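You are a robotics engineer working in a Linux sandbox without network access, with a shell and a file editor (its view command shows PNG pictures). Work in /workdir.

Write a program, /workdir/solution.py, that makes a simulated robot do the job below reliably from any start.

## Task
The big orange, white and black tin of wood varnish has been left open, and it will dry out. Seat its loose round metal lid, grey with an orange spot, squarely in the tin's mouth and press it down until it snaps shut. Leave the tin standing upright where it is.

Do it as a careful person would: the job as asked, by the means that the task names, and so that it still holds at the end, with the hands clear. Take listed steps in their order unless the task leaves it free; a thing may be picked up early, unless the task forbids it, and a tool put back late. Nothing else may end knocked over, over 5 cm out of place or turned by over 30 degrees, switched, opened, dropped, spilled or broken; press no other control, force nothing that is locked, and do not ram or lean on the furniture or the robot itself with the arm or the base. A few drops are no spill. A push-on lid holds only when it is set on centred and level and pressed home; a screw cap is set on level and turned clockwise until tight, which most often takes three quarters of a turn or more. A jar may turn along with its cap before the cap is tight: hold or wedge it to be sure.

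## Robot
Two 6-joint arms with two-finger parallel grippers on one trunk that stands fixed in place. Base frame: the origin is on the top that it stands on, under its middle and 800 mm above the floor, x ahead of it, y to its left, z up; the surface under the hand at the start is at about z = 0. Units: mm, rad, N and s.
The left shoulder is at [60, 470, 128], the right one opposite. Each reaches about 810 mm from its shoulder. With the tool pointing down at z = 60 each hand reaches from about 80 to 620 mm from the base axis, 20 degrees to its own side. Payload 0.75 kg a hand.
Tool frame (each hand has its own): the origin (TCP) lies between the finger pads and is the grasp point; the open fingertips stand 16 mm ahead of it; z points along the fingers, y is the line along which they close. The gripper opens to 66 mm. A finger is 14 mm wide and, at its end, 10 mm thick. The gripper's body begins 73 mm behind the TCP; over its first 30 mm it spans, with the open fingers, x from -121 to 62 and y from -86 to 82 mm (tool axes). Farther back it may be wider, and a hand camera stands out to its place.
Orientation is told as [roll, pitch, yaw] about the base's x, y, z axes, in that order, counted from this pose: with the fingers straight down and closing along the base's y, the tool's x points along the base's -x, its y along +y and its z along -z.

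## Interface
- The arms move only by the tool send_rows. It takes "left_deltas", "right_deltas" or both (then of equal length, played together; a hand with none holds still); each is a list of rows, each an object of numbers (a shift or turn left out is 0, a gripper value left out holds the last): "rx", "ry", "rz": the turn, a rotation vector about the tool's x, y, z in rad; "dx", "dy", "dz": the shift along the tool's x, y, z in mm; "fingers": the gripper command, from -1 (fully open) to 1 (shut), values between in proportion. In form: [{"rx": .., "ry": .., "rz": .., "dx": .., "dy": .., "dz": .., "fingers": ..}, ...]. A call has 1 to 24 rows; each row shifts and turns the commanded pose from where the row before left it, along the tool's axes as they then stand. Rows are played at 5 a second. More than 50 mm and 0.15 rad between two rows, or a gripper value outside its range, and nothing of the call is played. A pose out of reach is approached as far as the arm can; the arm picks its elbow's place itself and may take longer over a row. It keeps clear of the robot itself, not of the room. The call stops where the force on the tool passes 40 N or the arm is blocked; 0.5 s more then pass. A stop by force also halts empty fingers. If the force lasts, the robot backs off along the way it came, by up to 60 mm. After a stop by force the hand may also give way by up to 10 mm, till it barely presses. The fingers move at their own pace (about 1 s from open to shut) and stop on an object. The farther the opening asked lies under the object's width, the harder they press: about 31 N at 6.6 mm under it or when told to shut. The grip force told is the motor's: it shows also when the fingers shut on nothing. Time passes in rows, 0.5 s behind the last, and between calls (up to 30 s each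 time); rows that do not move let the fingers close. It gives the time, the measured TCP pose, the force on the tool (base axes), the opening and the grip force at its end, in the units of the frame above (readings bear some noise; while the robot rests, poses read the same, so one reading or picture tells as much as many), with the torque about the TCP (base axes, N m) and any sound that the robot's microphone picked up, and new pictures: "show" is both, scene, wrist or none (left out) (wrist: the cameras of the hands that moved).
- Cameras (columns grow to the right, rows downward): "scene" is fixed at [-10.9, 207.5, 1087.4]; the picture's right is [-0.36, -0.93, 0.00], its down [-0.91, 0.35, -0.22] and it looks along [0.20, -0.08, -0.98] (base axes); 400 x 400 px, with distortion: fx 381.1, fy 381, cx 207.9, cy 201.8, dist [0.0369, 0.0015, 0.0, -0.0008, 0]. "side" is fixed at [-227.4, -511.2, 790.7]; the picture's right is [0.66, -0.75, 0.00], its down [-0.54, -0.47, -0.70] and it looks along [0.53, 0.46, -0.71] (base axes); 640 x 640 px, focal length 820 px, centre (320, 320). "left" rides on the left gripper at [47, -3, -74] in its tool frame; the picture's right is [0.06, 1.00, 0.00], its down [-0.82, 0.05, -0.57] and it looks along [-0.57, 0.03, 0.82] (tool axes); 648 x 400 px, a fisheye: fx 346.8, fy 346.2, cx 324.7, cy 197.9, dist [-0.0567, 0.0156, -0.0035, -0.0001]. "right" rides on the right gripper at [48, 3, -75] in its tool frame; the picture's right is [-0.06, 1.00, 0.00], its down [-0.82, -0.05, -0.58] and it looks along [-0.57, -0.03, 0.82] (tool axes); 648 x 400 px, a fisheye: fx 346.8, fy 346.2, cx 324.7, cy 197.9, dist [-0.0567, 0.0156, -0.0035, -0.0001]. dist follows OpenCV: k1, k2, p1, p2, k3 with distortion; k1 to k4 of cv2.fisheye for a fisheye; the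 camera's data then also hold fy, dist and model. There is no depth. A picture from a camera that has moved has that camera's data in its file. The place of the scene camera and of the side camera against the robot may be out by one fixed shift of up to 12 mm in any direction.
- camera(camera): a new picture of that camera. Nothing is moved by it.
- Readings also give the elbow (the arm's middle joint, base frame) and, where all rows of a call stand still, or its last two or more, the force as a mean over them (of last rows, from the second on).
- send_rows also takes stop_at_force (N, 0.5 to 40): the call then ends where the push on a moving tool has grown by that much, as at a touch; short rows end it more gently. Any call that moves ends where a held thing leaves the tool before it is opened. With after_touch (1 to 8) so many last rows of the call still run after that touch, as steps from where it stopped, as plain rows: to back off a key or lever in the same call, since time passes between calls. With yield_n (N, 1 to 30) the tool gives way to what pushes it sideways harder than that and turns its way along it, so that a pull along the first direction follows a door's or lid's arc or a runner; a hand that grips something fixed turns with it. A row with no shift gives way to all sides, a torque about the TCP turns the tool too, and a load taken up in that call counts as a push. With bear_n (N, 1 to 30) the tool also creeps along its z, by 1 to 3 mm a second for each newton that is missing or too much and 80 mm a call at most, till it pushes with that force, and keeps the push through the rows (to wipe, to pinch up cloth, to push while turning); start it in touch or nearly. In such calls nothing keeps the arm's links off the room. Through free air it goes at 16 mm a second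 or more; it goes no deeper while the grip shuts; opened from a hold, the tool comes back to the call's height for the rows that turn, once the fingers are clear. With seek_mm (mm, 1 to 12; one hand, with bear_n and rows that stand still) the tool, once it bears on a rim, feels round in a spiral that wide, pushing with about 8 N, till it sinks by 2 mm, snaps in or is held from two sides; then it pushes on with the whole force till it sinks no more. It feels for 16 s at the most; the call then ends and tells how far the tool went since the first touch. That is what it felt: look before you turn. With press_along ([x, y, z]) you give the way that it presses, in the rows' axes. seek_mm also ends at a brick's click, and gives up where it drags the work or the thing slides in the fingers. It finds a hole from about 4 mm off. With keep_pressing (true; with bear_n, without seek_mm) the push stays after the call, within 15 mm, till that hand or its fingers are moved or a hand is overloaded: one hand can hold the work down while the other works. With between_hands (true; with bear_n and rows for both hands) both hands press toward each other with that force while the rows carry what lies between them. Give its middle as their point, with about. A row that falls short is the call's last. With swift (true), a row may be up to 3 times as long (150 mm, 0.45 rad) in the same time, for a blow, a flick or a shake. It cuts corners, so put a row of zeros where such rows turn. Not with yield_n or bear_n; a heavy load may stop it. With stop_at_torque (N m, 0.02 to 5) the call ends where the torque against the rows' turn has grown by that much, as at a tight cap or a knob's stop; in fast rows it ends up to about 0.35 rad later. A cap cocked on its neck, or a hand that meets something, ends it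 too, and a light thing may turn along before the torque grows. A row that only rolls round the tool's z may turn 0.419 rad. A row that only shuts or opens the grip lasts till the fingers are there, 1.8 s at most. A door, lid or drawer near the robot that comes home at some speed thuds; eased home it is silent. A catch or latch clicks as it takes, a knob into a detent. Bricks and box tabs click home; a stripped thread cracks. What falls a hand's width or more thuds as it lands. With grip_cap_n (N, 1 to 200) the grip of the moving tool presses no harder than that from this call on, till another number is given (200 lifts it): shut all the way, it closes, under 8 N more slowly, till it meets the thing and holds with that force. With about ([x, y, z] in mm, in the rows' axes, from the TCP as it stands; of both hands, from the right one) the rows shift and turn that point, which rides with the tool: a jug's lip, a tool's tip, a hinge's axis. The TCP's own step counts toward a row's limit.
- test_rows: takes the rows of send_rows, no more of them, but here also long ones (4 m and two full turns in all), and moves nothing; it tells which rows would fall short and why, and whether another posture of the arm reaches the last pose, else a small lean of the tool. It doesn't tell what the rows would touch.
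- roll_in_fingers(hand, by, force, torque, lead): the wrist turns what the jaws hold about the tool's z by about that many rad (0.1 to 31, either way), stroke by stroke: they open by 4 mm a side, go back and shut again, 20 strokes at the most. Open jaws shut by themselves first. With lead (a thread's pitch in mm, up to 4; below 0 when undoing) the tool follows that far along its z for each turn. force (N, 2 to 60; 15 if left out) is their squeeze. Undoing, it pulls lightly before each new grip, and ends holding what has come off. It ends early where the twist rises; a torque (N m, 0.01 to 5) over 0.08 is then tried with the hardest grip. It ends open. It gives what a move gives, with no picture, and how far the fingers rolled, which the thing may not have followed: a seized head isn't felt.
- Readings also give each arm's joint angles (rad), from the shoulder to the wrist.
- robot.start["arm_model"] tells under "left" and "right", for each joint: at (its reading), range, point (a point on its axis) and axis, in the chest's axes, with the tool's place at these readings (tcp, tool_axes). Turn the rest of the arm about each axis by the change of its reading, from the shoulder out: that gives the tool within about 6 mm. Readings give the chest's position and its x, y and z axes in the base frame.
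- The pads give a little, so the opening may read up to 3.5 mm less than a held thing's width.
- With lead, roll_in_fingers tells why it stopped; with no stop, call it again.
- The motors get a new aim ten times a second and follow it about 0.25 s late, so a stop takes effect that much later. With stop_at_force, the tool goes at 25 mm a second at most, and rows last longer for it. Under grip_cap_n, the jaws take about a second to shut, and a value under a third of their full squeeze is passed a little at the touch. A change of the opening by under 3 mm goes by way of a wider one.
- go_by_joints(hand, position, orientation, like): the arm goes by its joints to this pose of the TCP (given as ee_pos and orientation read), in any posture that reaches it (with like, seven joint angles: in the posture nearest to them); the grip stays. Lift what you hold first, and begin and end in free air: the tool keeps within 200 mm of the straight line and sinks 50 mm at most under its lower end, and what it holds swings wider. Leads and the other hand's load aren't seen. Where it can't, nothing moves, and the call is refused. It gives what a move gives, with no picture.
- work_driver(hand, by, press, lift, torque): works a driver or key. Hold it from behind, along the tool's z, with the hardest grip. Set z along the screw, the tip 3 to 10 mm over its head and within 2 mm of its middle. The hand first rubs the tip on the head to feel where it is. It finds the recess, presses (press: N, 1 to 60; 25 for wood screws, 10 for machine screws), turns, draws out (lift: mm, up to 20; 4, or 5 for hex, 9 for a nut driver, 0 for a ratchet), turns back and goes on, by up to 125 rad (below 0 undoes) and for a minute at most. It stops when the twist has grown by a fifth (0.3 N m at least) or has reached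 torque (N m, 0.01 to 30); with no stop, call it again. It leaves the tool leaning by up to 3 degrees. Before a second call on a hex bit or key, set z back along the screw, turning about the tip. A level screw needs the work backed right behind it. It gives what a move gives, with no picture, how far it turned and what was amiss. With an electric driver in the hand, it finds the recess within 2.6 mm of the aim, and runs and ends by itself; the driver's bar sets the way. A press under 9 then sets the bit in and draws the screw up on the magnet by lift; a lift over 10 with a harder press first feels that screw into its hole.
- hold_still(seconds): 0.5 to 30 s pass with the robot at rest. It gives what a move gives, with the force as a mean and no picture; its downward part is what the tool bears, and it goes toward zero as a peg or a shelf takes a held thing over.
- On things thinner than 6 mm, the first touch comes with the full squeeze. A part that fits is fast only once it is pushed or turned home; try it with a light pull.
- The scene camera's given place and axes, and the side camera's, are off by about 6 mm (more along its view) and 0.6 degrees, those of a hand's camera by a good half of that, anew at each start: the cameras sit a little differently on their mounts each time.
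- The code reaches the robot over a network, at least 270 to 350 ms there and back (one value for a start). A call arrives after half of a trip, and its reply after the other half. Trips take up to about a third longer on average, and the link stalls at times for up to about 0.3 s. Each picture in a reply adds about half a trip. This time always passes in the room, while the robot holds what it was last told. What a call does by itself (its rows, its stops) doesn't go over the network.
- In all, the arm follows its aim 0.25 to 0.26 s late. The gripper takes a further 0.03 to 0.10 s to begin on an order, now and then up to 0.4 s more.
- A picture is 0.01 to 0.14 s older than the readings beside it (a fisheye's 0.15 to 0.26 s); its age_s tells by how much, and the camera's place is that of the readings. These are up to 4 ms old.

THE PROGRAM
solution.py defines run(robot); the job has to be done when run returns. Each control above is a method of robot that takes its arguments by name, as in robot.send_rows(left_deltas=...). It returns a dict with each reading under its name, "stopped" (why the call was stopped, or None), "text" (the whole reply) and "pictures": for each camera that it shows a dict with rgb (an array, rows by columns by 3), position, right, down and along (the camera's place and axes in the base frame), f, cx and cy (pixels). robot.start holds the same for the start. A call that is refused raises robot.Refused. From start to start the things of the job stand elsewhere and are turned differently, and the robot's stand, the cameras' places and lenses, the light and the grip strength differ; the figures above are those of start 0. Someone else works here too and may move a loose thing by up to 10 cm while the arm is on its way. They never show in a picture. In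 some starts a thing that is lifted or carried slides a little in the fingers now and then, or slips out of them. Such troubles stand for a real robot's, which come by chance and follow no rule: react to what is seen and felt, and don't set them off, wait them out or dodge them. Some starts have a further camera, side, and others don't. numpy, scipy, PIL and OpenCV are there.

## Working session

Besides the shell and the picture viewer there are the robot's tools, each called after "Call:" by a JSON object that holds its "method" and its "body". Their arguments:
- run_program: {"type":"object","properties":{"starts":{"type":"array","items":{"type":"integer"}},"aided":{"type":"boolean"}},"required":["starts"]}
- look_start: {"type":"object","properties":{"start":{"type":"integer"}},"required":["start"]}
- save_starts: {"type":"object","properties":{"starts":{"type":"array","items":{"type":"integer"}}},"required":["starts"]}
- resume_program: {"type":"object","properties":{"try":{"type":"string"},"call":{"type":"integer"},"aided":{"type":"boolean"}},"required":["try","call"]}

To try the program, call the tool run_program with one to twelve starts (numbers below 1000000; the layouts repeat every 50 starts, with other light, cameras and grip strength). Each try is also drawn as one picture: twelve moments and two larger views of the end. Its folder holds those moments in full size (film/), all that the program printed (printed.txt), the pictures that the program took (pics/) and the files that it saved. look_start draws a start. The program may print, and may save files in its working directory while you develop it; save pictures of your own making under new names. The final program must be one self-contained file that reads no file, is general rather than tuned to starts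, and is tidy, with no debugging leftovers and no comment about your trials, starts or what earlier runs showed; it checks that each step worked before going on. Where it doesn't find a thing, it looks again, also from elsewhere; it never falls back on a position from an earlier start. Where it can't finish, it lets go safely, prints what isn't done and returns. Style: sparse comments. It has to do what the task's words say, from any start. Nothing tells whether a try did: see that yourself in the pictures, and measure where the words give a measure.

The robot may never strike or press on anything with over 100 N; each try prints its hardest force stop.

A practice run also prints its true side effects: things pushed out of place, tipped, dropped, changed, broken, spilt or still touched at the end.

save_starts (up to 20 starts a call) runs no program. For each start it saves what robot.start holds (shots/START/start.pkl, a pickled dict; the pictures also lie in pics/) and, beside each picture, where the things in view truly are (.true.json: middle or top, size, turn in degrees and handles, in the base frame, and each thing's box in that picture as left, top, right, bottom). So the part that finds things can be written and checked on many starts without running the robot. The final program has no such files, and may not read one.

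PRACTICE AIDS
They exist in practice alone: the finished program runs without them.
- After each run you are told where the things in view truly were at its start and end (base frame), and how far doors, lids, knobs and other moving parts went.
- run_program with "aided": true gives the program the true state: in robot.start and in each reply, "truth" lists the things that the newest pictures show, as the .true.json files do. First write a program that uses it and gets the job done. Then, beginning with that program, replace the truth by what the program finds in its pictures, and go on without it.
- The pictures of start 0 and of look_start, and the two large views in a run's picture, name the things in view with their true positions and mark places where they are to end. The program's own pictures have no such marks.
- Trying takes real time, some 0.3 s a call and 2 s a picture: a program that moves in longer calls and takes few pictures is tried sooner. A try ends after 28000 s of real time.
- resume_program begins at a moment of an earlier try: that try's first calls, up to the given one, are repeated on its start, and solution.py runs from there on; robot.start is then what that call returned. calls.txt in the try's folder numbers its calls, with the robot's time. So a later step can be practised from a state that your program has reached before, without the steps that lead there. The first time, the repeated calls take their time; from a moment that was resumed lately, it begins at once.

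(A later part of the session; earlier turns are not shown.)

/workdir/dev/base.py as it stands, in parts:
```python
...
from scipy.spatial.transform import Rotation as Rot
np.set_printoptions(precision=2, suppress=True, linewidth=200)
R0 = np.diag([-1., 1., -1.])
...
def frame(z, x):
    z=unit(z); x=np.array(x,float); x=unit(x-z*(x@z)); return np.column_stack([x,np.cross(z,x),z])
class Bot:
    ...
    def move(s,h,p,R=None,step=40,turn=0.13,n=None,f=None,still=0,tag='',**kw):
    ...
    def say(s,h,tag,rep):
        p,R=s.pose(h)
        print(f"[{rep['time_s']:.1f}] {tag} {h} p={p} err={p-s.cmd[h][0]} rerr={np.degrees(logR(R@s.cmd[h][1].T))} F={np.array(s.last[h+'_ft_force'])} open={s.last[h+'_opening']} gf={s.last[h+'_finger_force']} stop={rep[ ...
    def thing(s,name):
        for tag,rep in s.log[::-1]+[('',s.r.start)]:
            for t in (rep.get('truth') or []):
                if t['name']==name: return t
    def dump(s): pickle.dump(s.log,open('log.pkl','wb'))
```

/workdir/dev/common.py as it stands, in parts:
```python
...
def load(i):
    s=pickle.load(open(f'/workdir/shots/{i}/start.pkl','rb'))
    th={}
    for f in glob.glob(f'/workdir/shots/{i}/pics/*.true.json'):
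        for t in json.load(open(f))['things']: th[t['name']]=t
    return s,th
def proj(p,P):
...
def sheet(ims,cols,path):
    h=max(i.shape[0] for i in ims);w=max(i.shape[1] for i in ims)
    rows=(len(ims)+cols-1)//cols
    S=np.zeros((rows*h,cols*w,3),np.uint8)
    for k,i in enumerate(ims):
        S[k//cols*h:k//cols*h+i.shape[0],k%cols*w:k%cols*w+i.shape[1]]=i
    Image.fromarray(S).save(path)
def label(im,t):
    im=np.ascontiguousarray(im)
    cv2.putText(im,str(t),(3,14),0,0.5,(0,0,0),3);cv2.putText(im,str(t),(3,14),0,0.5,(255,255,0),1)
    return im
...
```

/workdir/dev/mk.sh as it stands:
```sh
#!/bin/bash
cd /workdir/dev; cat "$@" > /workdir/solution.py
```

Call:
{"method": "run_program", "body": {"starts": [10,48,6,43], "aided": true}}

```text
start 10: the program ran to its end; ended at 12 s after 6 calls; force stops 0; side effects: none; picture: runs/005_start10/film.png
truly, at the start (base frame, mm): wood varnish tin middle [133.0, -34.0, 59.0], turned -5.0 degrees; model table middle [310.0, 325.0, 51.0], turned 172.0 degrees; plywood offcut middle [410.0, 495.0, 5.0], turned -145.0 degrees; plywood offcut middle [385.0, 550.0, 5.0], turned 160.0 degrees; paint mixing cup middle [260.0, 435.0, 23.0], turned 180.0 degrees; model stool middle [480.0, 290.0, 38.0], turned -168.0 degrees; beeswax block middle [275.0, 540.0, 11.0], turned -85.0 degrees; battery charger middle [520.0, 550.0, 14.0], turned -90.0 degrees; sanding block middle [425.0, 660.0, 15.0], turned -176.0 degrees; lid middle [200.0, -155.0, 2.0], turned 180.0 degrees; sponge middle [275.0, 655.0, 16.0]; battery charger plug middle [628.0, 665.0, 78.0], turned -90.0 degrees; teach arm fore link middle [554.0, -118.0, 90.0], turned to 0.0 degrees (shut 0.0, open 100.0); battery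 charger cord middle [574.0, 642.0, 11.0]; teach arm upper link middle [563.0, -92.0, 127.0], turned to -0.0 degrees (shut 0.0, open 60.0); charging lead middle [603.0, 310.0, 2.0]
truly, at the end (base frame, mm): wood varnish tin middle [133.0, -34.0, 59.0], turned -5.0 degrees; lid middle [200.0, -155.0, 2.0], turned 180.0 degrees; lid of the green paint middle [270.0, 95.0, 45.0], turned 180.0 degrees; pot of green paint middle [270.0, 95.0, 24.0], turned 180.0 degrees; model table middle [310.0, 325.0, 51.0], turned 172.0 degrees; lid of the blue paint middle [350.0, 95.0, 45.0], turned 180.0 degrees; pot of blue paint middle [350.0, 95.0, 24.0], turned 180.0 degrees; plywood offcut middle [410.0, 495.0, 5.0], turned -145.0 degrees; plywood offcut middle [385.0, 550.0, 5.0], turned 160.0 degrees; paint mixing cup middle [260.0, 435.0, 23.0], turned 180.0 degrees; beeswax block middle [275.0, 540.0, 11.0], turned -85.0 degrees; model stool middle [480.0, 290.0, 38.0], turned -168.0 degrees; battery charger middle [520.0, 550.0, 14.0], turned -90.0 degrees; red wrist wire middle [540.0, -106.0, 48.0]; lid of the red paint middle [430.0, 95.0, 45.0], turned 180.0 degrees; pot of red paint middle [430.0, 95.0, 24.0], turned 180.0 degrees
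truly, parts that move: teach arm fore link turns from 0 (shut) to 100 (open) degrees: 0 at the start, 0 to 0 on the way, 0 at the end; teach arm upper link turns from 0 (shut) to 60 (open) degrees: -0 at the start, -0 to -0 on the way, -0 at the end
[2.2] look right p=[192.8 -37.3 259.3] err=[-0.2 -3.3 -0.7] rerr=[-0.23 -0.52  0.11] F=[ -6.4 -19.1 -11.3] open=65.9 gf=0.0 stop=None 
{'name': 'lid', 'centre': [200.0, -155.0, 2.0], 'size': [105.0, 105.0, 4.0], 'yaw': 180.0, 'tilt': 0, 'foot_top_z': [0.0, 4.0]}
[4.0]  right p=[ 199.9 -152.2  194.2] err=[-0.1  2.8 -5.8] rerr=[-1.33 -0.08 -0.26] F=[ 4.8 13.   4.5] open=65.9 gf=0.1 stop=None 
[6.1]  right p=[ 193.8 -158.2   64.9] err=[2.55 1.64 4.9 ] rerr=[ 0.34 -0.86 -0.27] F=[2.3 1.1 6.3] open=65.9 gf=0.0 stop=None 
[7.7]  right p=[ 167.8 -173.8   34.6] err=[ 2.79  0.58 -0.4 ] rerr=[-0.52 -0.48 -0.27] F=[3.4 7.7 1.6] open=65.9 gf=0.1 stop=None 
[9.3]  right p=[ 141.6 -190.1   30.7] err=[ 2.84 -1.19 -4.3 ] rerr=[-1.14 -0.3  -0.09] F=[ 4.2 12.7 -3. ] open=65.9 gf=0.1 stop=None 
[11.3]  right p=[ 226.1 -141.2   36.7] err=[-0.15 -0.73  1.7 ] rerr=[ 0.04 -0.43  0.02] F=[ -7.  -11.8   0. ] open=65.9 gf=0.0 stop=None

start 48: the program ran to its end; ended at 11 s after 6 calls; force stops 1, the hardest at 40 N; side effects: none; picture: runs/005_start48/film.png
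truly, at the start (base frame, mm): wood varnish tin middle [177.0, -30.0, 59.0], turned 114.0 degrees; lid of the green paint middle [270.0, 145.0, 45.0], turned 180.0 degrees; lid of the blue paint middle [350.0, 145.0, 45.0], turned 180.0 degrees; pot of green paint middle [270.0, 145.0, 24.0], turned 180.0 degrees; pot of blue paint middle [350.0, 145.0, 24.0], turned 180.0 degrees; lid of the red paint middle [430.0, 145.0, 45.0], turned 180.0 degrees; pot of red paint middle [430.0, 145.0, 24.0], turned 180.0 degrees; rinsing glass middle [265.0, 255.0, 46.0], turned 180.0 degrees; teach arm upper link middle [563.0, -42.0, 127.0], turned to -0.0 degrees (shut 0.0, open 60.0); lid middle [172.0, -185.0, 2.0], turned 162.0 degrees; stirring stick middle [480.0, 95.0, 2.0], turned -4.0 degrees; teach arm fore link middle [554.0, -68.0, 90.0], turned to 0.0 degrees (shut 0.0, open 100.0); red art brush middle [425.0, 215.0, 5.0], turned 3.0 degrees; teach arm swivel middle [587.0, -17.0, 85.0], turned to -0.0 degrees (shut 0.0, open -45.0); teach arm hand middle [549.0, -51.0, 38.0], turned to 0.0 degrees (shut 0.0, open 110.0); blue art brush middle [430.0, 255.0, 5.0], turned -3.0 degrees
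truly, at the end (base frame, mm): wood varnish tin middle [177.0, -30.0, 59.0], turned 114.0 degrees; lid middle [172.0, -185.0, 2.0], turned 162.0 degrees; lid of the green paint middle [270.0, 145.0, 45.0], turned 180.0 degrees; lid of the blue paint middle [350.0, 145.0, 45.0], turned 180.0 degrees; pot of green paint middle [270.0, 145.0, 24.0], turned 180.0 degrees; pot of blue paint middle [350.0, 145.0, 24.0], turned 180.0 degrees; lid of the red paint middle [430.0, 145.0, 45.0], turned 180.0 degrees; pot of red paint middle [430.0, 145.0, 24.0], turned 180.0 degrees; rinsing glass middle [265.0, 255.0, 46.0], turned 180.0 degrees; teach arm upper link middle [563.0, -42.0, 127.0], turned to -0.0 degrees (shut 0.0, open 60.0); stirring stick middle [480.0, 95.0, 2.0], turned -4.0 degrees; red art brush middle [425.0, 215.0, 5.0], turned 3.0 degrees; teach arm fore link middle [554.0, -68.0, 90.0], turned to 0.0 degrees (shut 0.0, open 100.0); teach arm swivel middle [587.0, -17.0, 85.0], turned to -0.0 degrees (shut 0.0, open -45.0); blue art brush middle [430.0, 255.0, 5.0], turned -3.0 degrees; teach arm hand middle [549.0, -51.0, 38.0], turned to 0.0 degrees (shut 0.0, open 110.0)
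truly, parts that move: teach arm upper link turns from 0 (shut) to 60 (open) degrees: -0 at the start, -0 to -0 on the way, -0 at the end; teach arm fore link turns from 0 (shut) to 100 (open) degrees: 0 at the start, 0 to 0 on the way, 0 at the end; teach arm swivel turns from 0 (shut) to -45 (open) degrees: -0 at the start, -0 to -0 on the way, -0 at the end; teach arm hand turns from 0 (shut) to 110 (open) degrees: 0 at the start, 0 to 0 on the way, 0 at the end
[1.8] look right p=[262.3 -89.8 289.8] err=[ 25.3 -59.8  29.8] rerr=[ 0.11 -1.5  -4.58] F=[ 6.9 12.4 14.8] open=66.0 gf=0.0 stop=stopped in row 5 (right hand): the force on the tool passed its limit at 40 N (the readings are from after the stop) (hand on the other arm); the commanded pose is now the measured one 
{'name': 'lid', 'centre': [172.0, -185.0, 2.0], 'size': [105.0, 105.0, 4.0], 'yaw': 162.0, 'tilt': 180, 'foot_top_z': [0.0, 4.0]}
[3.9]  right p=[ 188.4 -238.2  226.7] err=[ 16.4 -53.2  26.7] rerr=[ 0.01 -1.44 -4.28] F=[6.3 9.2 7.1] open=66.0 gf=0.2 stop=None 
[5.9]  right p=[ 181.4 -239.7   92.2] err=[ 19.39 -55.02  32.2 ] rerr=[ 1.3  -1.87 -4.43] F=[1.  0.3 6.9] open=66.0 gf=0.0 stop=None 
[7.4]  right p=[ 152.6 -234.9   65.4] err=[ 20.58 -51.19  30.4 ] rerr=[ 1.3  -1.93 -4.55] F=[2.1 2.2 8.5] open=66.0 gf=0.2 stop=None 
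[9.0]  right p=[ 122.3 -228.6   63.8] err=[ 20.26 -45.86  28.8 ] rerr=[ 1.18 -1.92 -4.55] F=[1.8 2.7 5.4] open=66.0 gf=0.1 stop=None 
[11.0]  right p=[ 216.5 -244.8   65.8] err=[ 14.52 -58.83  30.8 ] rerr=[ 0.8  -1.66 -4.33] F=[-7.6 -8.6 -2.3] open=66.0 gf=0.1 stop=None

start 6: the program ran to its end; ended at 16 s after 8 calls; force stops 0; side effects: none; picture: runs/005_start6/film.png
truly, at the start (base frame, mm): wood varnish tin middle [158.0, -78.0, 59.0], turned 62.0 degrees; model table middle [310.0, 375.0, 51.0], turned 172.0 degrees; plywood offcut middle [410.0, 545.0, 5.0], turned -145.0 degrees; model stool middle [480.0, 340.0, 38.0], turned -168.0 degrees; paint mixing cup middle [260.0, 485.0, 23.0], turned -180.0 degrees; plywood offcut middle [385.0, 600.0, 5.0], turned 160.0 degrees; beeswax block middle [275.0, 590.0, 11.0], turned -85.0 degrees; battery charger middle [520.0, 600.0, 14.0], turned -90.0 degrees; blue art brush middle [430.0, 255.0, 5.0], turned -3.0 degrees; lid middle [200.0, -105.0, 119.0], turned 180.0 degrees; rinsing glass middle [265.0, 255.0, 46.0], turned 180.0 degrees; sanding block middle [425.0, 710.0, 15.0], turned -176.0 degrees; charging lead middle [602.0, 360.0, 2.0]; sponge middle [275.0, 705.0, 16.0]; red art brush middle [425.0, 215.0, 5.0], turned 3.0 degrees; battery charger cord middle [574.0, 692.0, 11.0]
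truly, at the end (base frame, mm): wood varnish tin middle [158.0, -78.0, 59.0], turned 62.0 degrees; lid middle [200.0, -105.0, 119.0], turned 180.0 degrees; model table middle [310.0, 375.0, 51.0], turned 172.0 degrees; plywood offcut middle [410.0, 545.0, 5.0], turned -145.0 degrees; model stool middle [480.0, 340.0, 38.0], turned -168.0 degrees; paint mixing cup middle [260.0, 485.0, 23.0], turned -180.0 degrees; plywood offcut middle [385.0, 600.0, 5.0], turned 160.0 degrees; beeswax block middle [275.0, 590.0, 11.0], turned -85.0 degrees; battery charger middle [520.0, 600.0, 14.0], turned -90.0 degrees; blue art brush middle [430.0, 255.0, 5.0], turned -3.0 degrees; rinsing glass middle [265.0, 255.0, 46.0], turned 180.0 degrees; sanding block middle [425.0, 710.0, 15.0], turned -176.0 degrees; charging lead middle [602.0, 360.0, 2.0]; sponge middle [275.0, 705.0, 16.0]; red art brush middle [425.0, 215.0, 5.0], turned 3.0 degrees; battery charger cord middle [574.0, 692.0, 11.0]
[2.3] look right p=[216.8 -79.8 259.6] err=[-1.2 -1.8 -0.4] rerr=[-0.69 -0.11 -0.  ] F=[ -4.8 -14.4  -6.7] open=66.1 gf=0.1 stop=None 
{'name': 'lid', 'centre': [200.0, -105.0, 119.0], 'size': [105.0, 105.0, 4.0], 'yaw': 180.0, 'tilt': 0, 'foot_top_z': [117.0, 121.0]}
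[4.8]  right p=[ 202.5 -101.5  212. ] err=[ 2.5  3.5 -8. ] rerr=[-1.78  0.2  -0.47] F=[ 6.7 15.6  5.6] open=66.1 gf=0.1 stop=None 
[6.5]  right p=[ 194.7 -112.6  144.7] err=[ 0.11  0.81 -5.3 ] rerr=[-1.69  0.13  0.04] F=[ 6.6 12.8  2.7] open=66.1 gf=0.1 stop=None 
[8.3]  right p=[ 163.7 -164.1  145.7] err=[ 1.55 -0.22 -4.3 ] rerr=[-1.38  0.07  0.04] F=[ 4.4 11.7  1.8] open=66.1 gf=0.1 stop=None 
[11.1]  right p=[ 201.  -223.8  219.1] err=[ 1.   1.2 -0.9] rerr=[-0.53 -0.3   0.5 ] F=[7.9 5.3 2.9] open=66.1 gf=0.0 stop=None 
[12.7]  right p=[ 201.  -205.6  162.2] err=[ 1.  -0.6  2.2] rerr=[ 0.51 -0.75  0.45] F=[ 2.4 -1.9  5.7] open=66.1 gf=0.2 stop=None 
[14.3]  right p=[ 201.6 -203.8  134.1] err=[1.6 1.2 4.1] rerr=[ 0.39 -0.88 -0.2 ] F=[ 2.2 -2.8  5.8] open=66.1 gf=0.0 stop=None 
[15.9]  right p=[ 200.9 -203.6  113.1] err=[0.9 1.4 3.1] rerr=[ 0.39 -0.87  0.02] F=[1.3 0.  6.2] open=66.1 gf=0.1 stop=None

start 43: the program ran to its end; ended at 10 s after 5 calls; force stops 1, the hardest at 45 N; side effects: none; picture: runs/005_start43/film.png
truly, at the start (base frame, mm): wood varnish tin middle [153.0, -29.0, 59.0], turned -147.0 degrees; lid middle [202.0, -66.0, 51.0], turned -139.0 degrees; lid of the green paint middle [270.0, 145.0, 45.0], turned 180.0 degrees; lid of the blue paint middle [350.0, 145.0, 45.0], turned 180.0 degrees; pot of green paint middle [270.0, 145.0, 24.0], turned 180.0 degrees; pot of blue paint middle [350.0, 145.0, 24.0], turned 180.0 degrees; lid of the red paint middle [430.0, 145.0, 45.0], turned 180.0 degrees; pot of red paint middle [430.0, 145.0, 24.0], turned 180.0 degrees; teach arm upper link middle [563.0, -42.0, 127.0], turned to -0.0 degrees (shut 0.0, open 60.0); stirring stick middle [480.0, 95.0, 2.0],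 turned -4.0 degrees; teach arm fore link middle [554.0, -68.0, 90.0], turned to 0.0 degrees (shut 0.0, open 100.0); rinsing glass middle [265.0, 255.0, 46.0], turned 180.0 degrees; teach arm hand middle [549.0, -51.0, 38.0], turned to 0.0 degrees (shut 0.0, open 110.0); teach arm swivel middle [587.0, -17.0, 85.0], turned to -0.0 degrees (shut 0.0, open -45.0); red art brush middle [425.0, 215.0, 5.0], turned 3.0 degrees; blue art brush middle [430.0, 255.0, 5.0], turned -3.0 degrees
truly, at the end (base frame, mm): wood varnish tin middle [153.0, -29.0, 59.0], turned -147.0 degrees; lid middle [202.0, -66.0, 51.0], turned -139.0 degrees; lid of the green paint middle [270.0, 145.0, 45.0], turned 180.0 degrees; lid of the blue paint middle [350.0, 145.0, 45.0], turned 180.0 degrees; pot of green paint middle [270.0, 145.0, 24.0], turned 180.0 degrees; pot of blue paint middle [350.0, 145.0, 24.0], turned 180.0 degrees; lid of the red paint middle [430.0, 145.0, 45.0], turned 180.0 degrees; pot of red paint middle [430.0, 145.0, 24.0], turned 180.0 degrees; teach arm upper link middle [563.0, -42.0, 127.0], turned to -0.0 degrees (shut 0.0, open 60.0); stirring stick middle [480.0, 95.0, 2.0], turned -4.0 degrees; rinsing glass middle [265.0, 255.0, 46.0], turned 180.0 degrees; teach arm fore link middle [554.0, -68.0, 90.0], turned to 0.0 degrees (shut 0.0, open 100.0); teach arm hand middle [549.0, -51.0, 38.0], turned to 0.0 degrees (shut 0.0, open 110.0); red art brush middle [425.0, 215.0, 5.0], turned 3.0 degrees; teach arm swivel middle [587.0, -17.0, 85.0], turned to -0.0 degrees (shut 0.0, open -45.0); blue art brush middle [430.0, 255.0, 5.0], turned -3.0 degrees
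truly, parts that move: teach arm upper link turns from 0 (shut) to 60 (open) degrees: -0 at the start, -0 to -0 on the way, -0 at the end; teach arm fore link turns from 0 (shut) to 100 (open) degrees: 0 at the start, 0 to 0 on the way, 0 at the end; teach arm hand turns from 0 (shut) to 110 (open) degrees: 0 at the start, 0 to 0 on the way, 0 at the end; teach arm swivel turns from 0 (shut) to -45 (open) degrees: -0 at the start, -0 to -0 on the way, -0 at the end
[2.1] look right p=[ 255.2 -108.8  286. ] err=[ 42.2 -79.8  26. ] rerr=[-0.63 -2.09 -6.02] F=[ 6.7  9.5 14.4] open=65.1 gf=0.1 stop=stopped in row 7 (right hand): the force on the tool passed its limit at 45 N (the readings are from after the stop) (hand on the other arm); the commanded pose is now the measured one 
{'name': 'lid', 'centre': [202.0, -66.0, 51.0], 'size': [105.0, 105.0, 4.0], 'yaw': -139.0, 'tilt': 83, 'foot_top_z': [-21.0, 124.0]}
[4.7]  right p=[ 248.9 -146.8  246.3] err=[ 46.9 -80.8  26.3] rerr=[ -0.15  -2.89 -10.46] F=[14.7 11.2 14.2] open=60.3 gf=0.1 stop=None 
[6.3]  right p=[ 255.1 -152.4  188.6] err=[ 53.1 -86.4  38.6] rerr=[  1.13  -3.66 -12.2 ] F=[ 9.4 -6.  13.5] open=60.3 gf=0.1 stop=None 
[7.9]  right p=[ 257.8 -158.5  182.9] err=[ 43.83 -83.46  32.9 ] rerr=[ 0.29 -2.95 -9.26] F=[ 5.8 -1.   9.4] open=60.3 gf=0.0 stop=None 
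[9.4]  right p=[ 250.2 -149.5  182.7] err=[ 60.17 -92.54  32.7 ] rerr=[  0.26  -3.17 -15.28] F=[  7.3 -28.7   0.6] open=60.3 gf=0.0 stop=None
```

```bash
cd /workdir; ls runs/005_start10/pics runs/005_start6/pics | grep png | tr '\n' ' '; cat > dev/sh.py <<'E'
import sys
from common import *
# usage: sh.py out cols scale files...
out,cols,sc=sys.argv[1],int(sys.argv[2]),float(sys.argv[3])
ims=[]
for f in sys.argv[4:]:
    im=np.array(Image.open(f).convert('RGB'))
    if sc!=1: im=cv2.resize(im,None,fx=sc,fy=sc,interpolation=cv2.INTER_CUBIC if sc>1 else cv2.INTER_AREA)
    ims.append(label(im,'/'.join(f.split('/')[-3::2])[:-4]))
sheet(ims,cols,out)
E
python3 dev/sh.py dev/v.png 2 1 runs/005_start10/pics/00[3-6]_right.png runs/005_start6/pics/00[3-8]_right.png runs/005_start48/pics/004_right.png
```

```text
000_left.png 000_right.png 000_scene.png 000_side.png 001_right.png 003_right.png 005_right.png 006_right.png 007_right.png 000_left.png 000_right.png 000_scene.png 000_side.png 001_right.png 003_right.png 005_right.png 007_right.png 009_right.png 010_right.png Traceback (most recent call last):
  File "/workdir/dev/sh.py", line 7, in <module>
    im=np.array(Image.open(f).convert('RGB'))
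                ~~~~~~~~~~^^^
    fp = builtins.open(filename, "rb")
FileNotFoundError: [Errno 2] No such file or directory: 'runs/005_start48/pics/004_right.png'
```

View /workdir/dev/v.png

```text
The path /workdir/dev/v.png does not exist. Please provide a valid path.
```

```bash
cd /workdir; python3 dev/sh.py dev/v.png 2 1 runs/005_start10/pics/00[3-7]_right.png runs/005_start6/pics/0{03,05,07,09,10}_right.png runs/005_start48/pics/00[3]_right.png
```

```text
(no output)
```

View /workdir/dev/v.png

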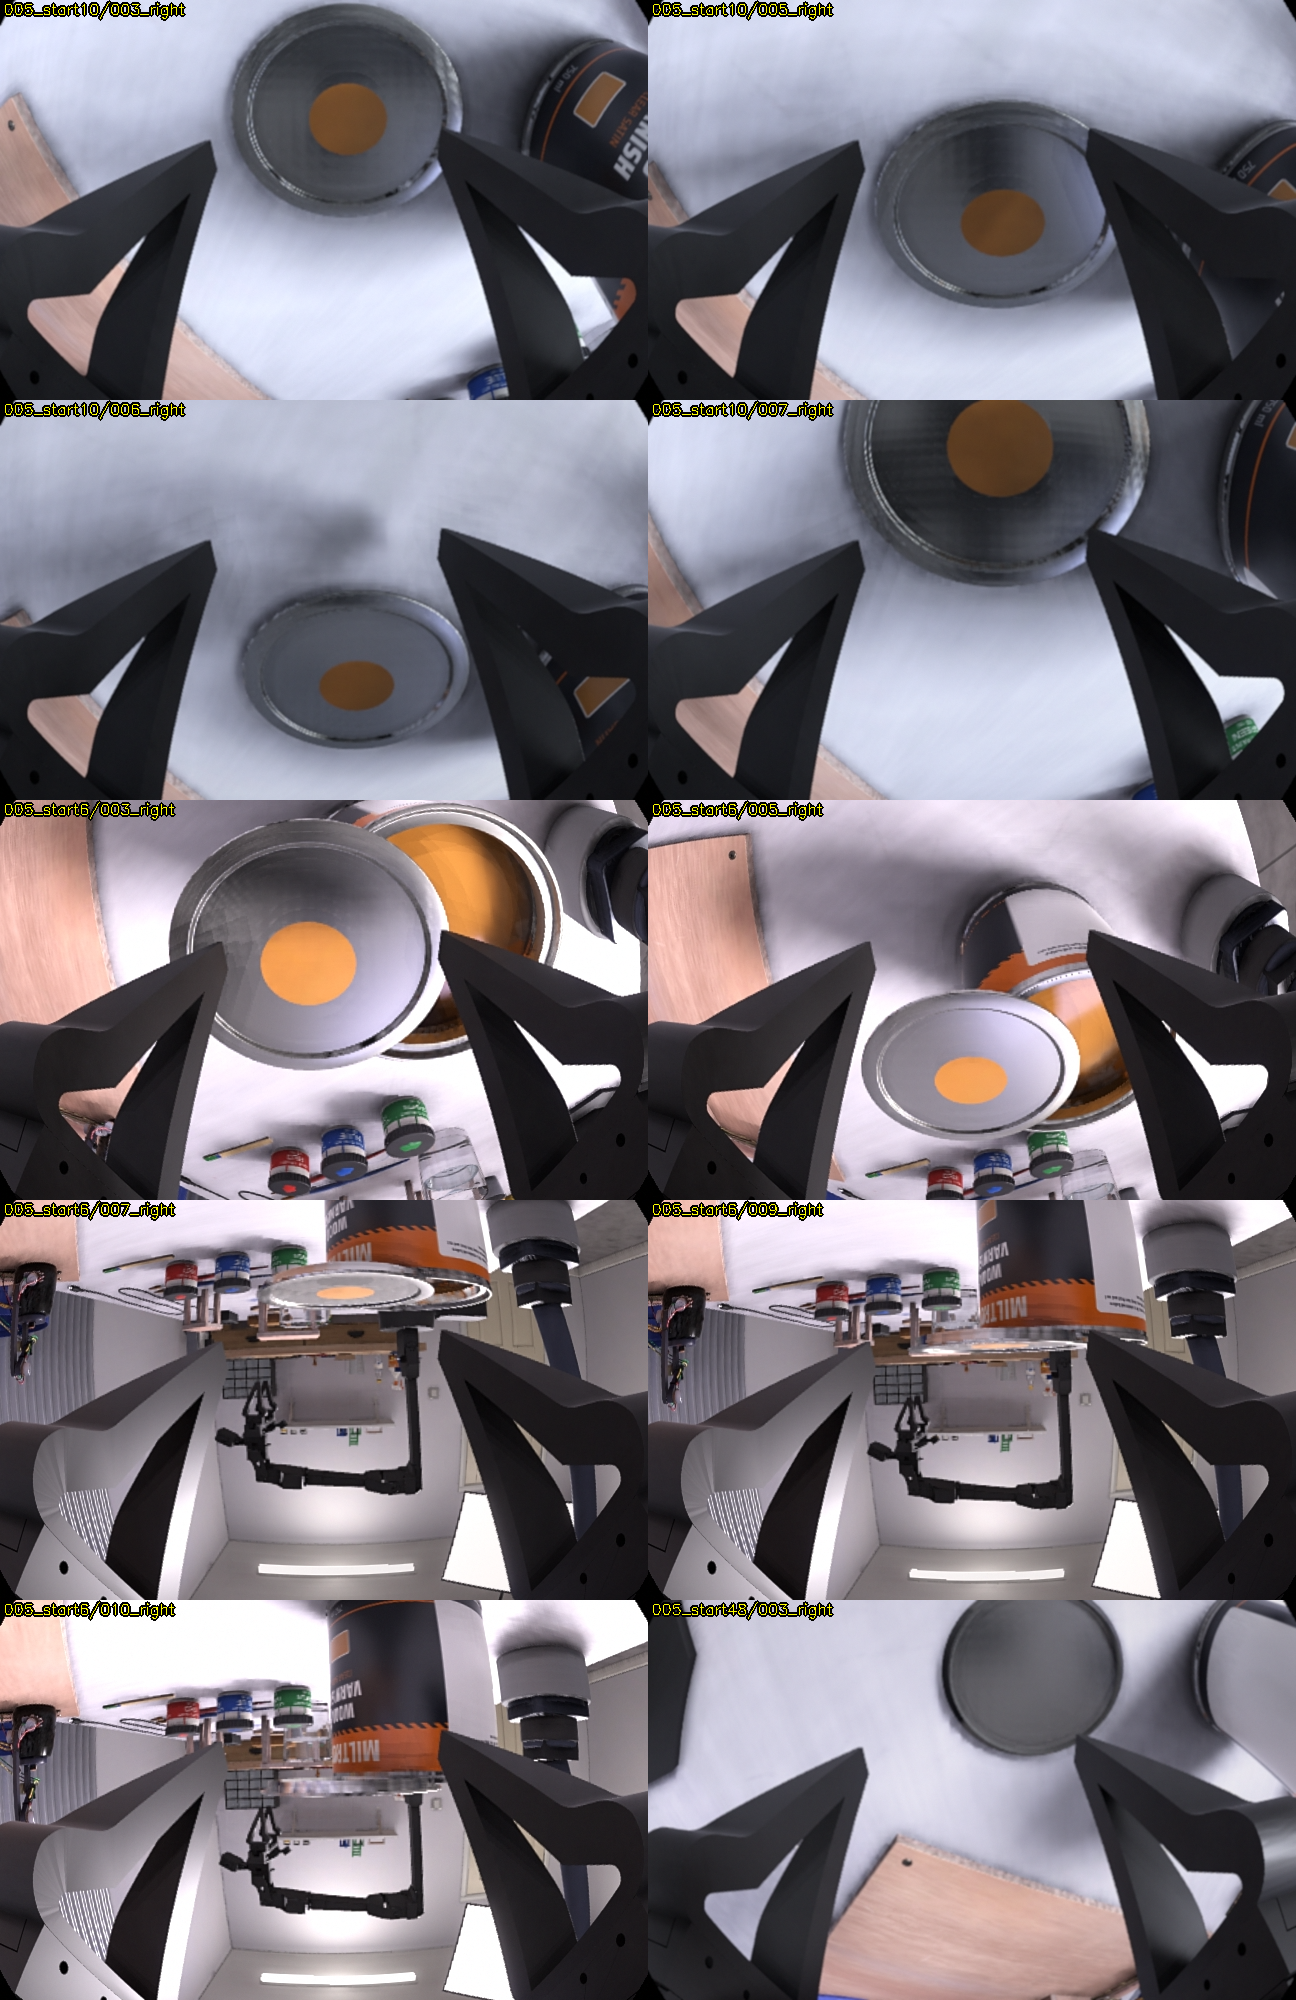

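```bash
cd /workdir; python3 - <<'E'
import sys; sys.path.insert(0,'dev')
from common import *
def z(f,x,y,w,h,s):
    im=np.array(Image.open(f).convert('RGB'))[y:y+h,x:x+w]
    return cv2.resize(im,None,fx=s,fy=s,interpolation=cv2.INTER_CUBIC)
a=z('runs/005_start6/pics/010_right.png',250,150,220,60,5)[::-1,::-1]
b=z('runs/005_start6/pics/009_right.png',240,110,270,50,4)[::-1,::-1]
c=z('runs/005_start6/pics/007_right.png',250,50,270,70,4)[::-1,::-1]
d=z('runs/005_start48/pics/003_right.png',280,0,220,170,3)
d=np.clip((d/255.)**0.7*300,0,255).astype(np.uint8)
S=np.zeros((1300,1100,3),np.uint8)
S[:300]=a;S[300:500,:1080]=b;S[500:780,:1080]=c;S[780:1290,:660]=d
Image.fromarray(S).save('dev/v.png')
E
```

```text
(no output)
```

View /workdir/dev/v.png

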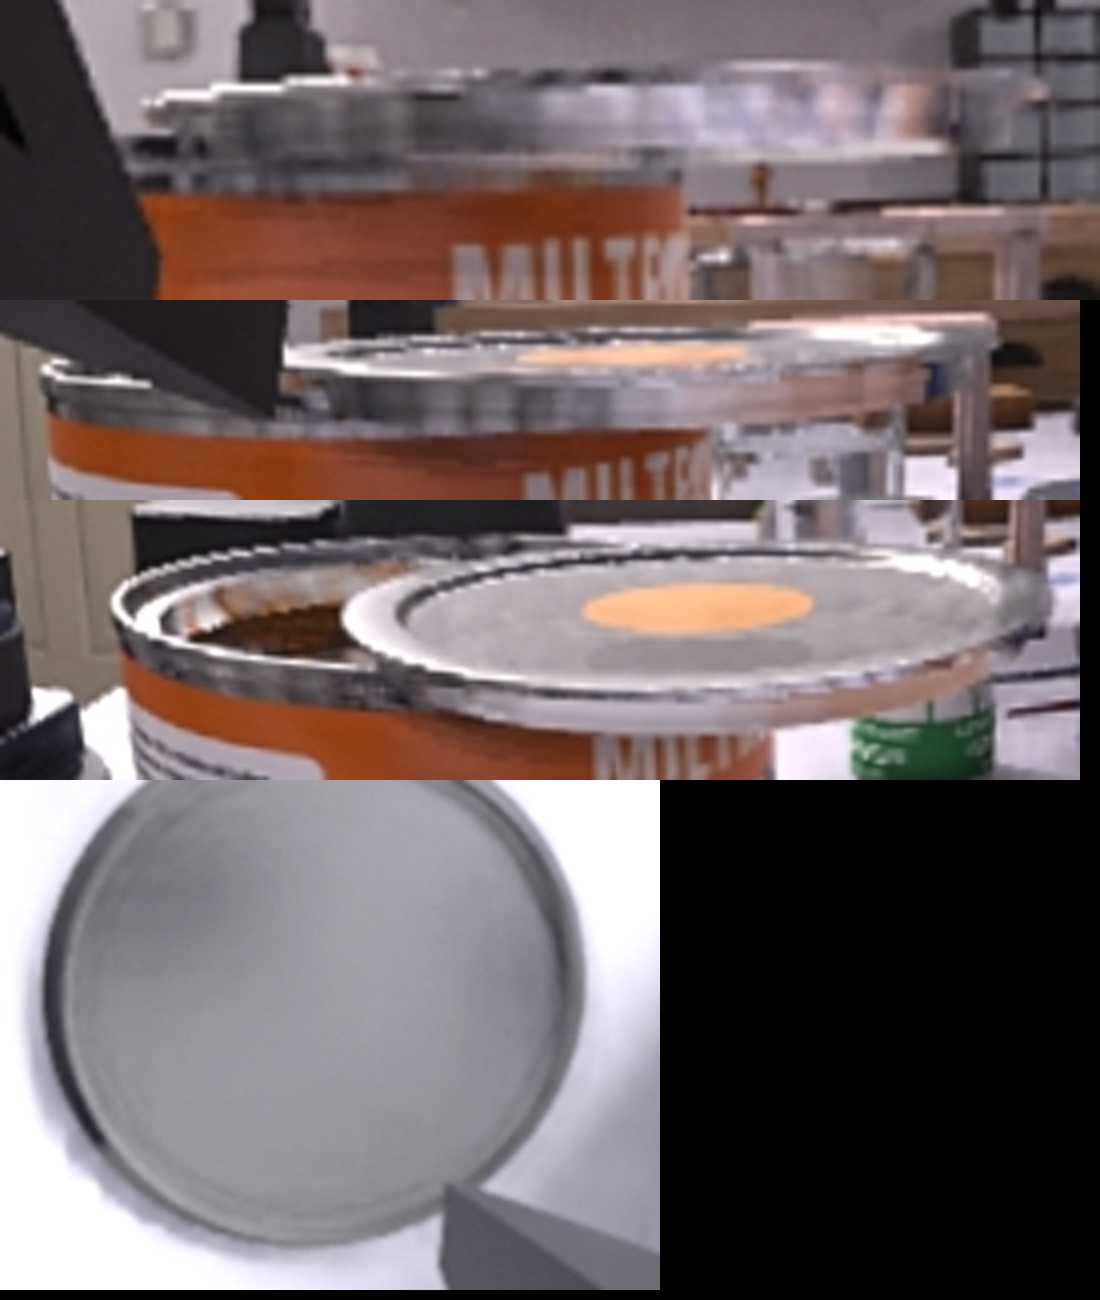

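```bash
cd /workdir
python3 - <<'E'
import sys; sys.path.insert(0,'dev')
from common import *
ims=[]
for run,nums,c,t in [('005_start10',[1,3,5,6],[200,-155,4],[133,-34,117]),('005_start6',[1,3,5,7],[200,-105,121],[158,-78,117])]:
  for n in nums:
    p=json.load(open(f'runs/{run}/pics/{n:03d}_right.json')); im=np.array(Image.open(f'runs/{run}/pics/{n:03d}_right.png').convert('RGB'))
    a=np.linspace(0,2*np.pi,60)
    for cc,r in((c,52.5),(t,53),([t[0],t[1],0],53)):
        for u in proj(p,np.array(cc)+np.stack([r*np.cos(a),r*np.sin(a),0*a],1)): cv2.circle(im,tuple(u.astype(int)),1,(0,255,0),-1)
    ims.append(im)
sheet(ims,2,'dev/v.png')
E
```

```text
(no output)
```

View /workdir/dev/v.png

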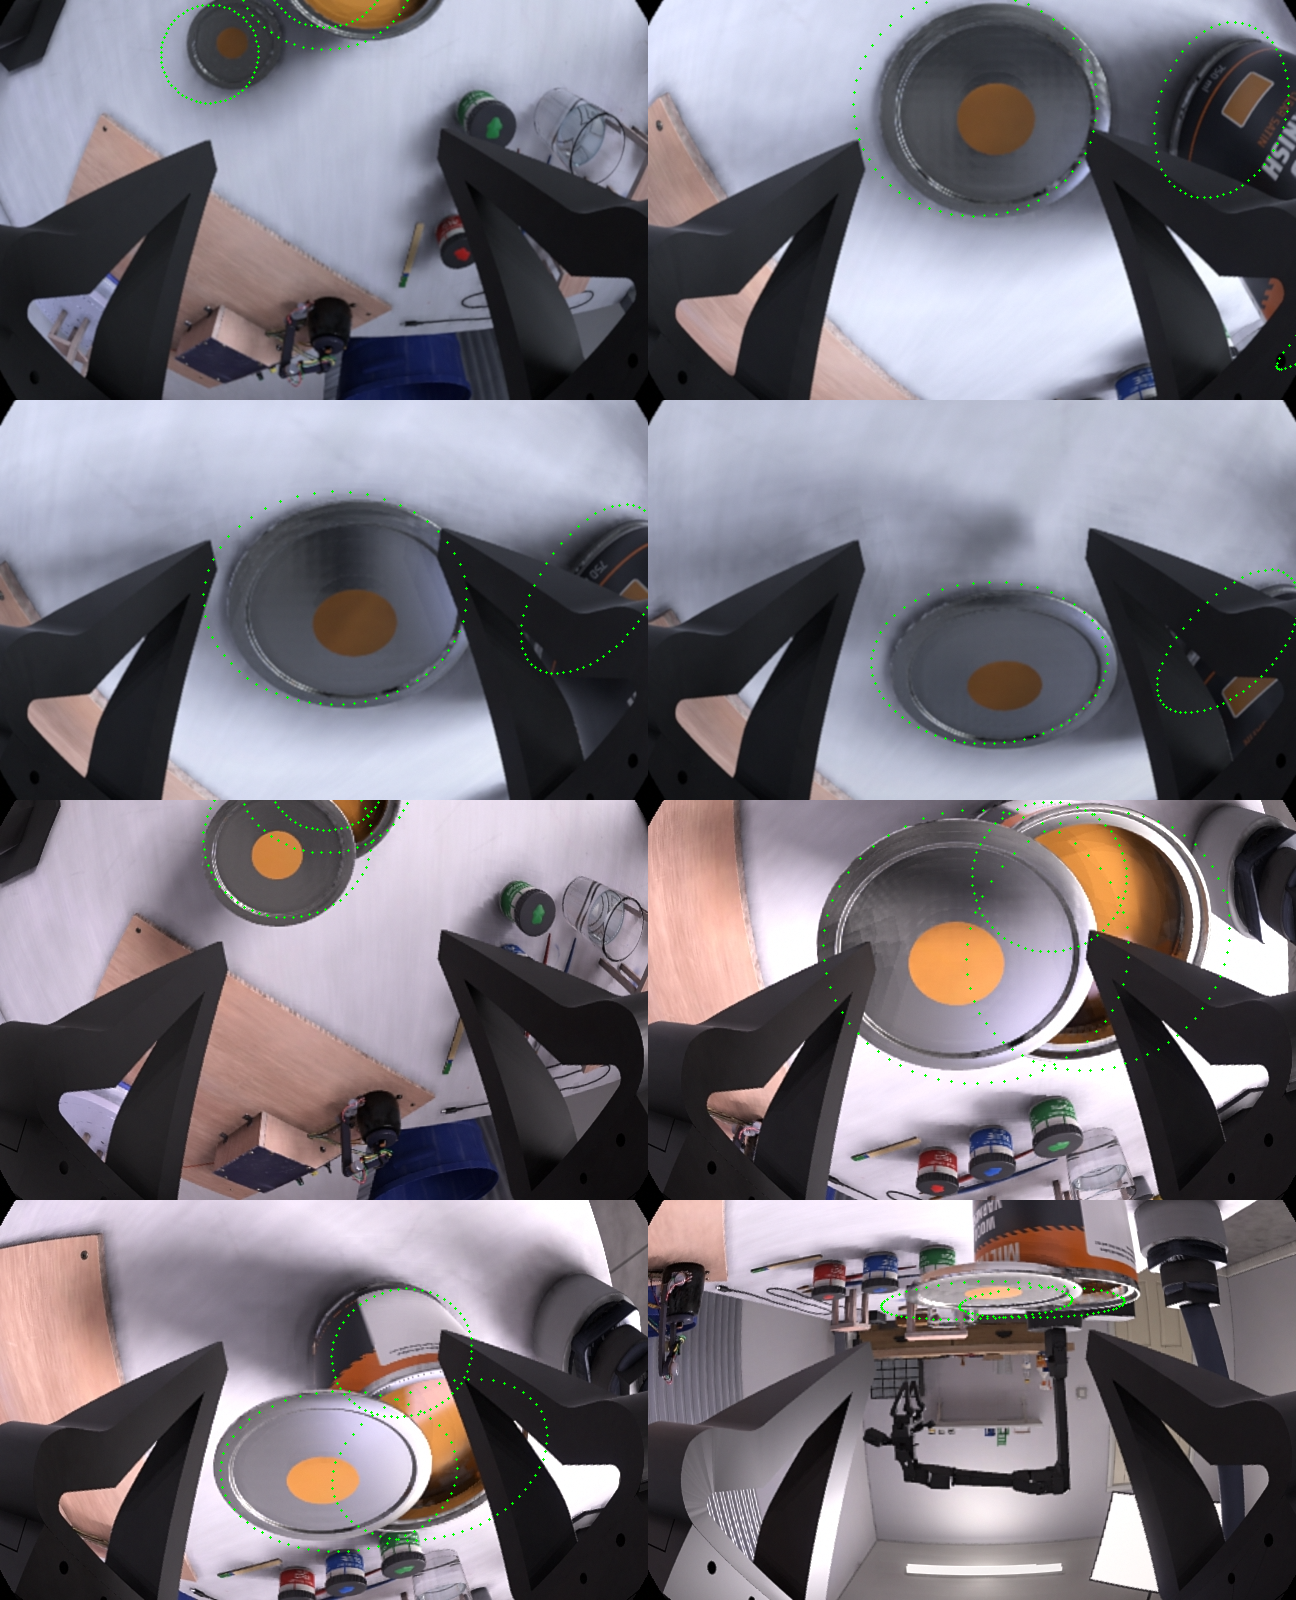

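```bash
cd /workdir; cat >> dev/common.py <<'E'
def ortho(p,c,half,res,n=None):
    g=np.arange(-half,half,res)+res/2
    X,Y=np.meshgrid(g,g)
    P=np.array(c,float)+np.stack([X.ravel(),-Y.ravel(),0*X.ravel()],1)
    uv=proj(p,P).astype(np.float32).reshape(len(g),len(g),2)
    return cv2.remap(p['rgb'],uv[...,0],uv[...,1],cv2.INTER_CUBIC)
E
python3 - <<'E'
import sys; sys.path.insert(0,'dev')
from common import *
ims=[]
for i in [18,33,35,48]:
    s,th=load(i)
    for nm,z in(('lid',4 if i!=48 else 1),('wood varnish tin',117)):
        c=th[nm]['centre'][:2]+[z]
        im=ortho(s['pictures']['side'],c,75,0.4)
        for k in range(-70,71,10):
            u=int(187.5+k/0.4); cv2.line(im,(u,180),(u,195),(0,255,0),1); cv2.line(im,(180,u),(195,u),(0,255,0),1)
        ims.append(label(im,i))
sheet(ims,4,'dev/v.png')
E
```

```text
(no output)
```

View /workdir/dev/v.png

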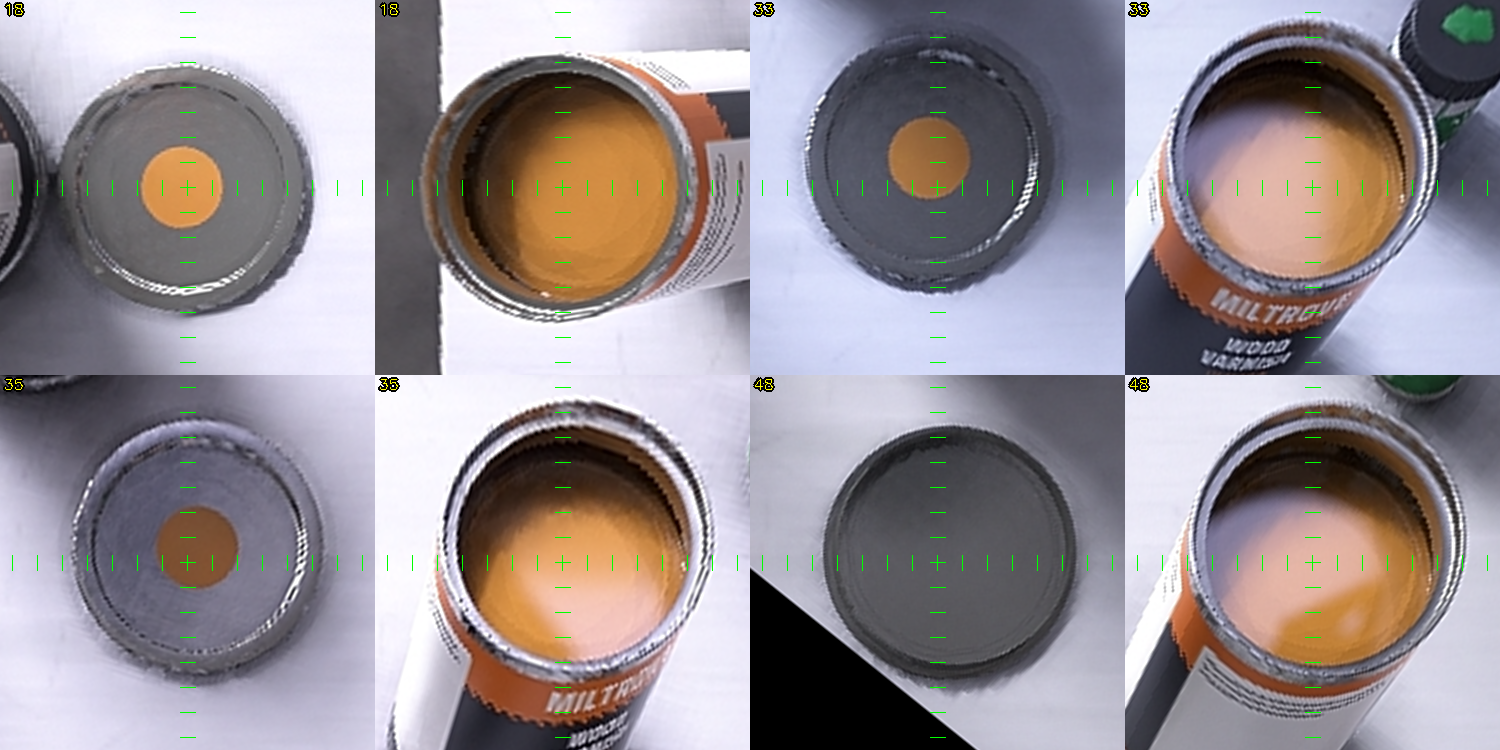

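```bash
cd /workdir; cat >> dev/base.py <<'E'
def rays(p,uv):
    uv=np.atleast_2d(np.array(uv,float)); K=np.array([[p['f'],0,p['cx']],[0,p.get('fy',p['f']),p['cy']],[0,0,1.]])
    if p.get('model')=='fisheye': xy=cv2.fisheye.undistortPoints(uv[:,None],K,np.array(p['dist'],float))[:,0]
    else: xy=cv2.undistortPoints(uv[:,None],K,np.array(p.get('dist',[0]*5),float))[:,0]
    d=xy[:,:1]*p['right']+xy[:,1:]*p['down']+np.array(p['along'])
    return d/np.linalg.norm(d,axis=1,keepdims=True)
def spot(p,guess,n=(0,0,1),r=16.5):
    "lid top centre in the read frame, from the orange spot"
    n=np.array(n,float); hsv=cv2.cvtColor(cv2.GaussianBlur(p['rgb'],(3,3),0),cv2.COLOR_RGB2HSV)
    m=((hsv[...,0]>5)&(hsv[...,0]<25)&(hsv[...,1]>85)&(hsv[...,2]>40)).astype(np.uint8)
    best=None; C=np.array(p['position'])
    F=frame(n,[1,0.1,0.2])
    for c in cv2.findContours(m,cv2.RETR_EXTERNAL,cv2.CHAIN_APPROX_NONE)[0]:
        if len(c)<40: continue
        d=rays(p,c[:,0]); P=C+d*(((np.array(guess)-C)@n)/(d@n))[:,None]; q=P@F[:,:2]
        s=np.linalg.lstsq(np.c_[2*q,np.ones(len(q))],(q**2).sum(1),rcond=None)[0]; rr=np.sqrt(s[2]+s[0]**2+s[1]**2)
        e=np.std(np.linalg.norm(q-s[:2],axis=1)); cen=F[:,:2]@s[:2]+n*(np.array(guess)@n)
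        if 12<rr<21 and e<1.2 and np.linalg.norm(cen-guess)<45 and (best is None or e<best[0]): best=(e,C+(cen-C)*r/(rr+0.15))
    return None if best is None else best[1]
def L(b):
    t=b.thing('lid'); u=b.thing('wood varnish tin'); return f"lid {t['centre']} tilt {t['tilt']} yaw {t['yaw']} tin {u['centre']} {u['tilt']}"
E
sed -i 's/        if rep\[.stopped.\]: break/        if rep["stopped"]:\n                if "now the measured" in rep["stopped"]+rep["text"]: s.cmd[h]=s.pose(h)\n                break/' dev/base.py
sed -i "s/stop={rep\['stopped'\]} {rep.get('sound','')}/{(rep['stopped'] or '')[:200]} {[l for l in rep['text'].split(chr(10)) if l.split(':')[0] not in rep or 'ound' in l]}/; s/rerr={np.degrees(logR(R@s.cmd\[h\]\[1\].T))} //" dev/base.py
sed -i 's/precision=2/precision=1/' dev/base.py
cat > dev/e3.py <<'E'
def run(robot):
    b=Bot(robot); h='right'
    tin=np.array(b.thing('wood varnish tin')['centre']); c=np.array(b.thing('lid')['centre'])+[0,0,2]
    u=tin-c; u[2]=0; D=np.linalg.norm(u); u/=D
    R=frame([0,0,-1],-u if u[0]>0 else u)
    b.move(h,[*c[:2],220],R)
    rep=b.move(h,np.array([*c[:2],160])+R[:,0]*10,R,show='wrist',still=2)
    s=spot(rep['pictures'][h],c); print('spot',s,s-c)
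    off=s-c; tin=tin+off; c=s
    z=c[2]+16-12
    a=c-u*65
    b.move(h,[*a[:2],160]); b.move(h,[*a[:2],z],still=2,show='wrist'); print(L(b))
    for k in [25,10,10,10,5,4,3,3,3,3]:
        a=a+u*k
        b.move(h,[*a[:2],z],step=5,still=1,show='wrist',tag=f'push {(tin-a)@u:.0f}'); print(L(b))
    a=a-u*15
    b.move(h,[*a[:2],z]); b.move(h,[*a[:2],170]);b.move(h,[*tin[:2],170],show='wrist');  print(L(b))
    b.move(h,[*tin[:2],150],f=1,n=6)
    for F in (5,10,20,30):
        rep=b.move(h,b.cmd[h][0]-[0,0,20],step=3,stop_at_force=F,tag=f'press {F}',show='wrist'); print(L(b))
    print(rep['text'])
    b.move(h,[*tin[:2],180],show='both'); print(L(b))
    b.dump()
E
dev/mk.sh base.py e3.py
```

```text
(no output)
```

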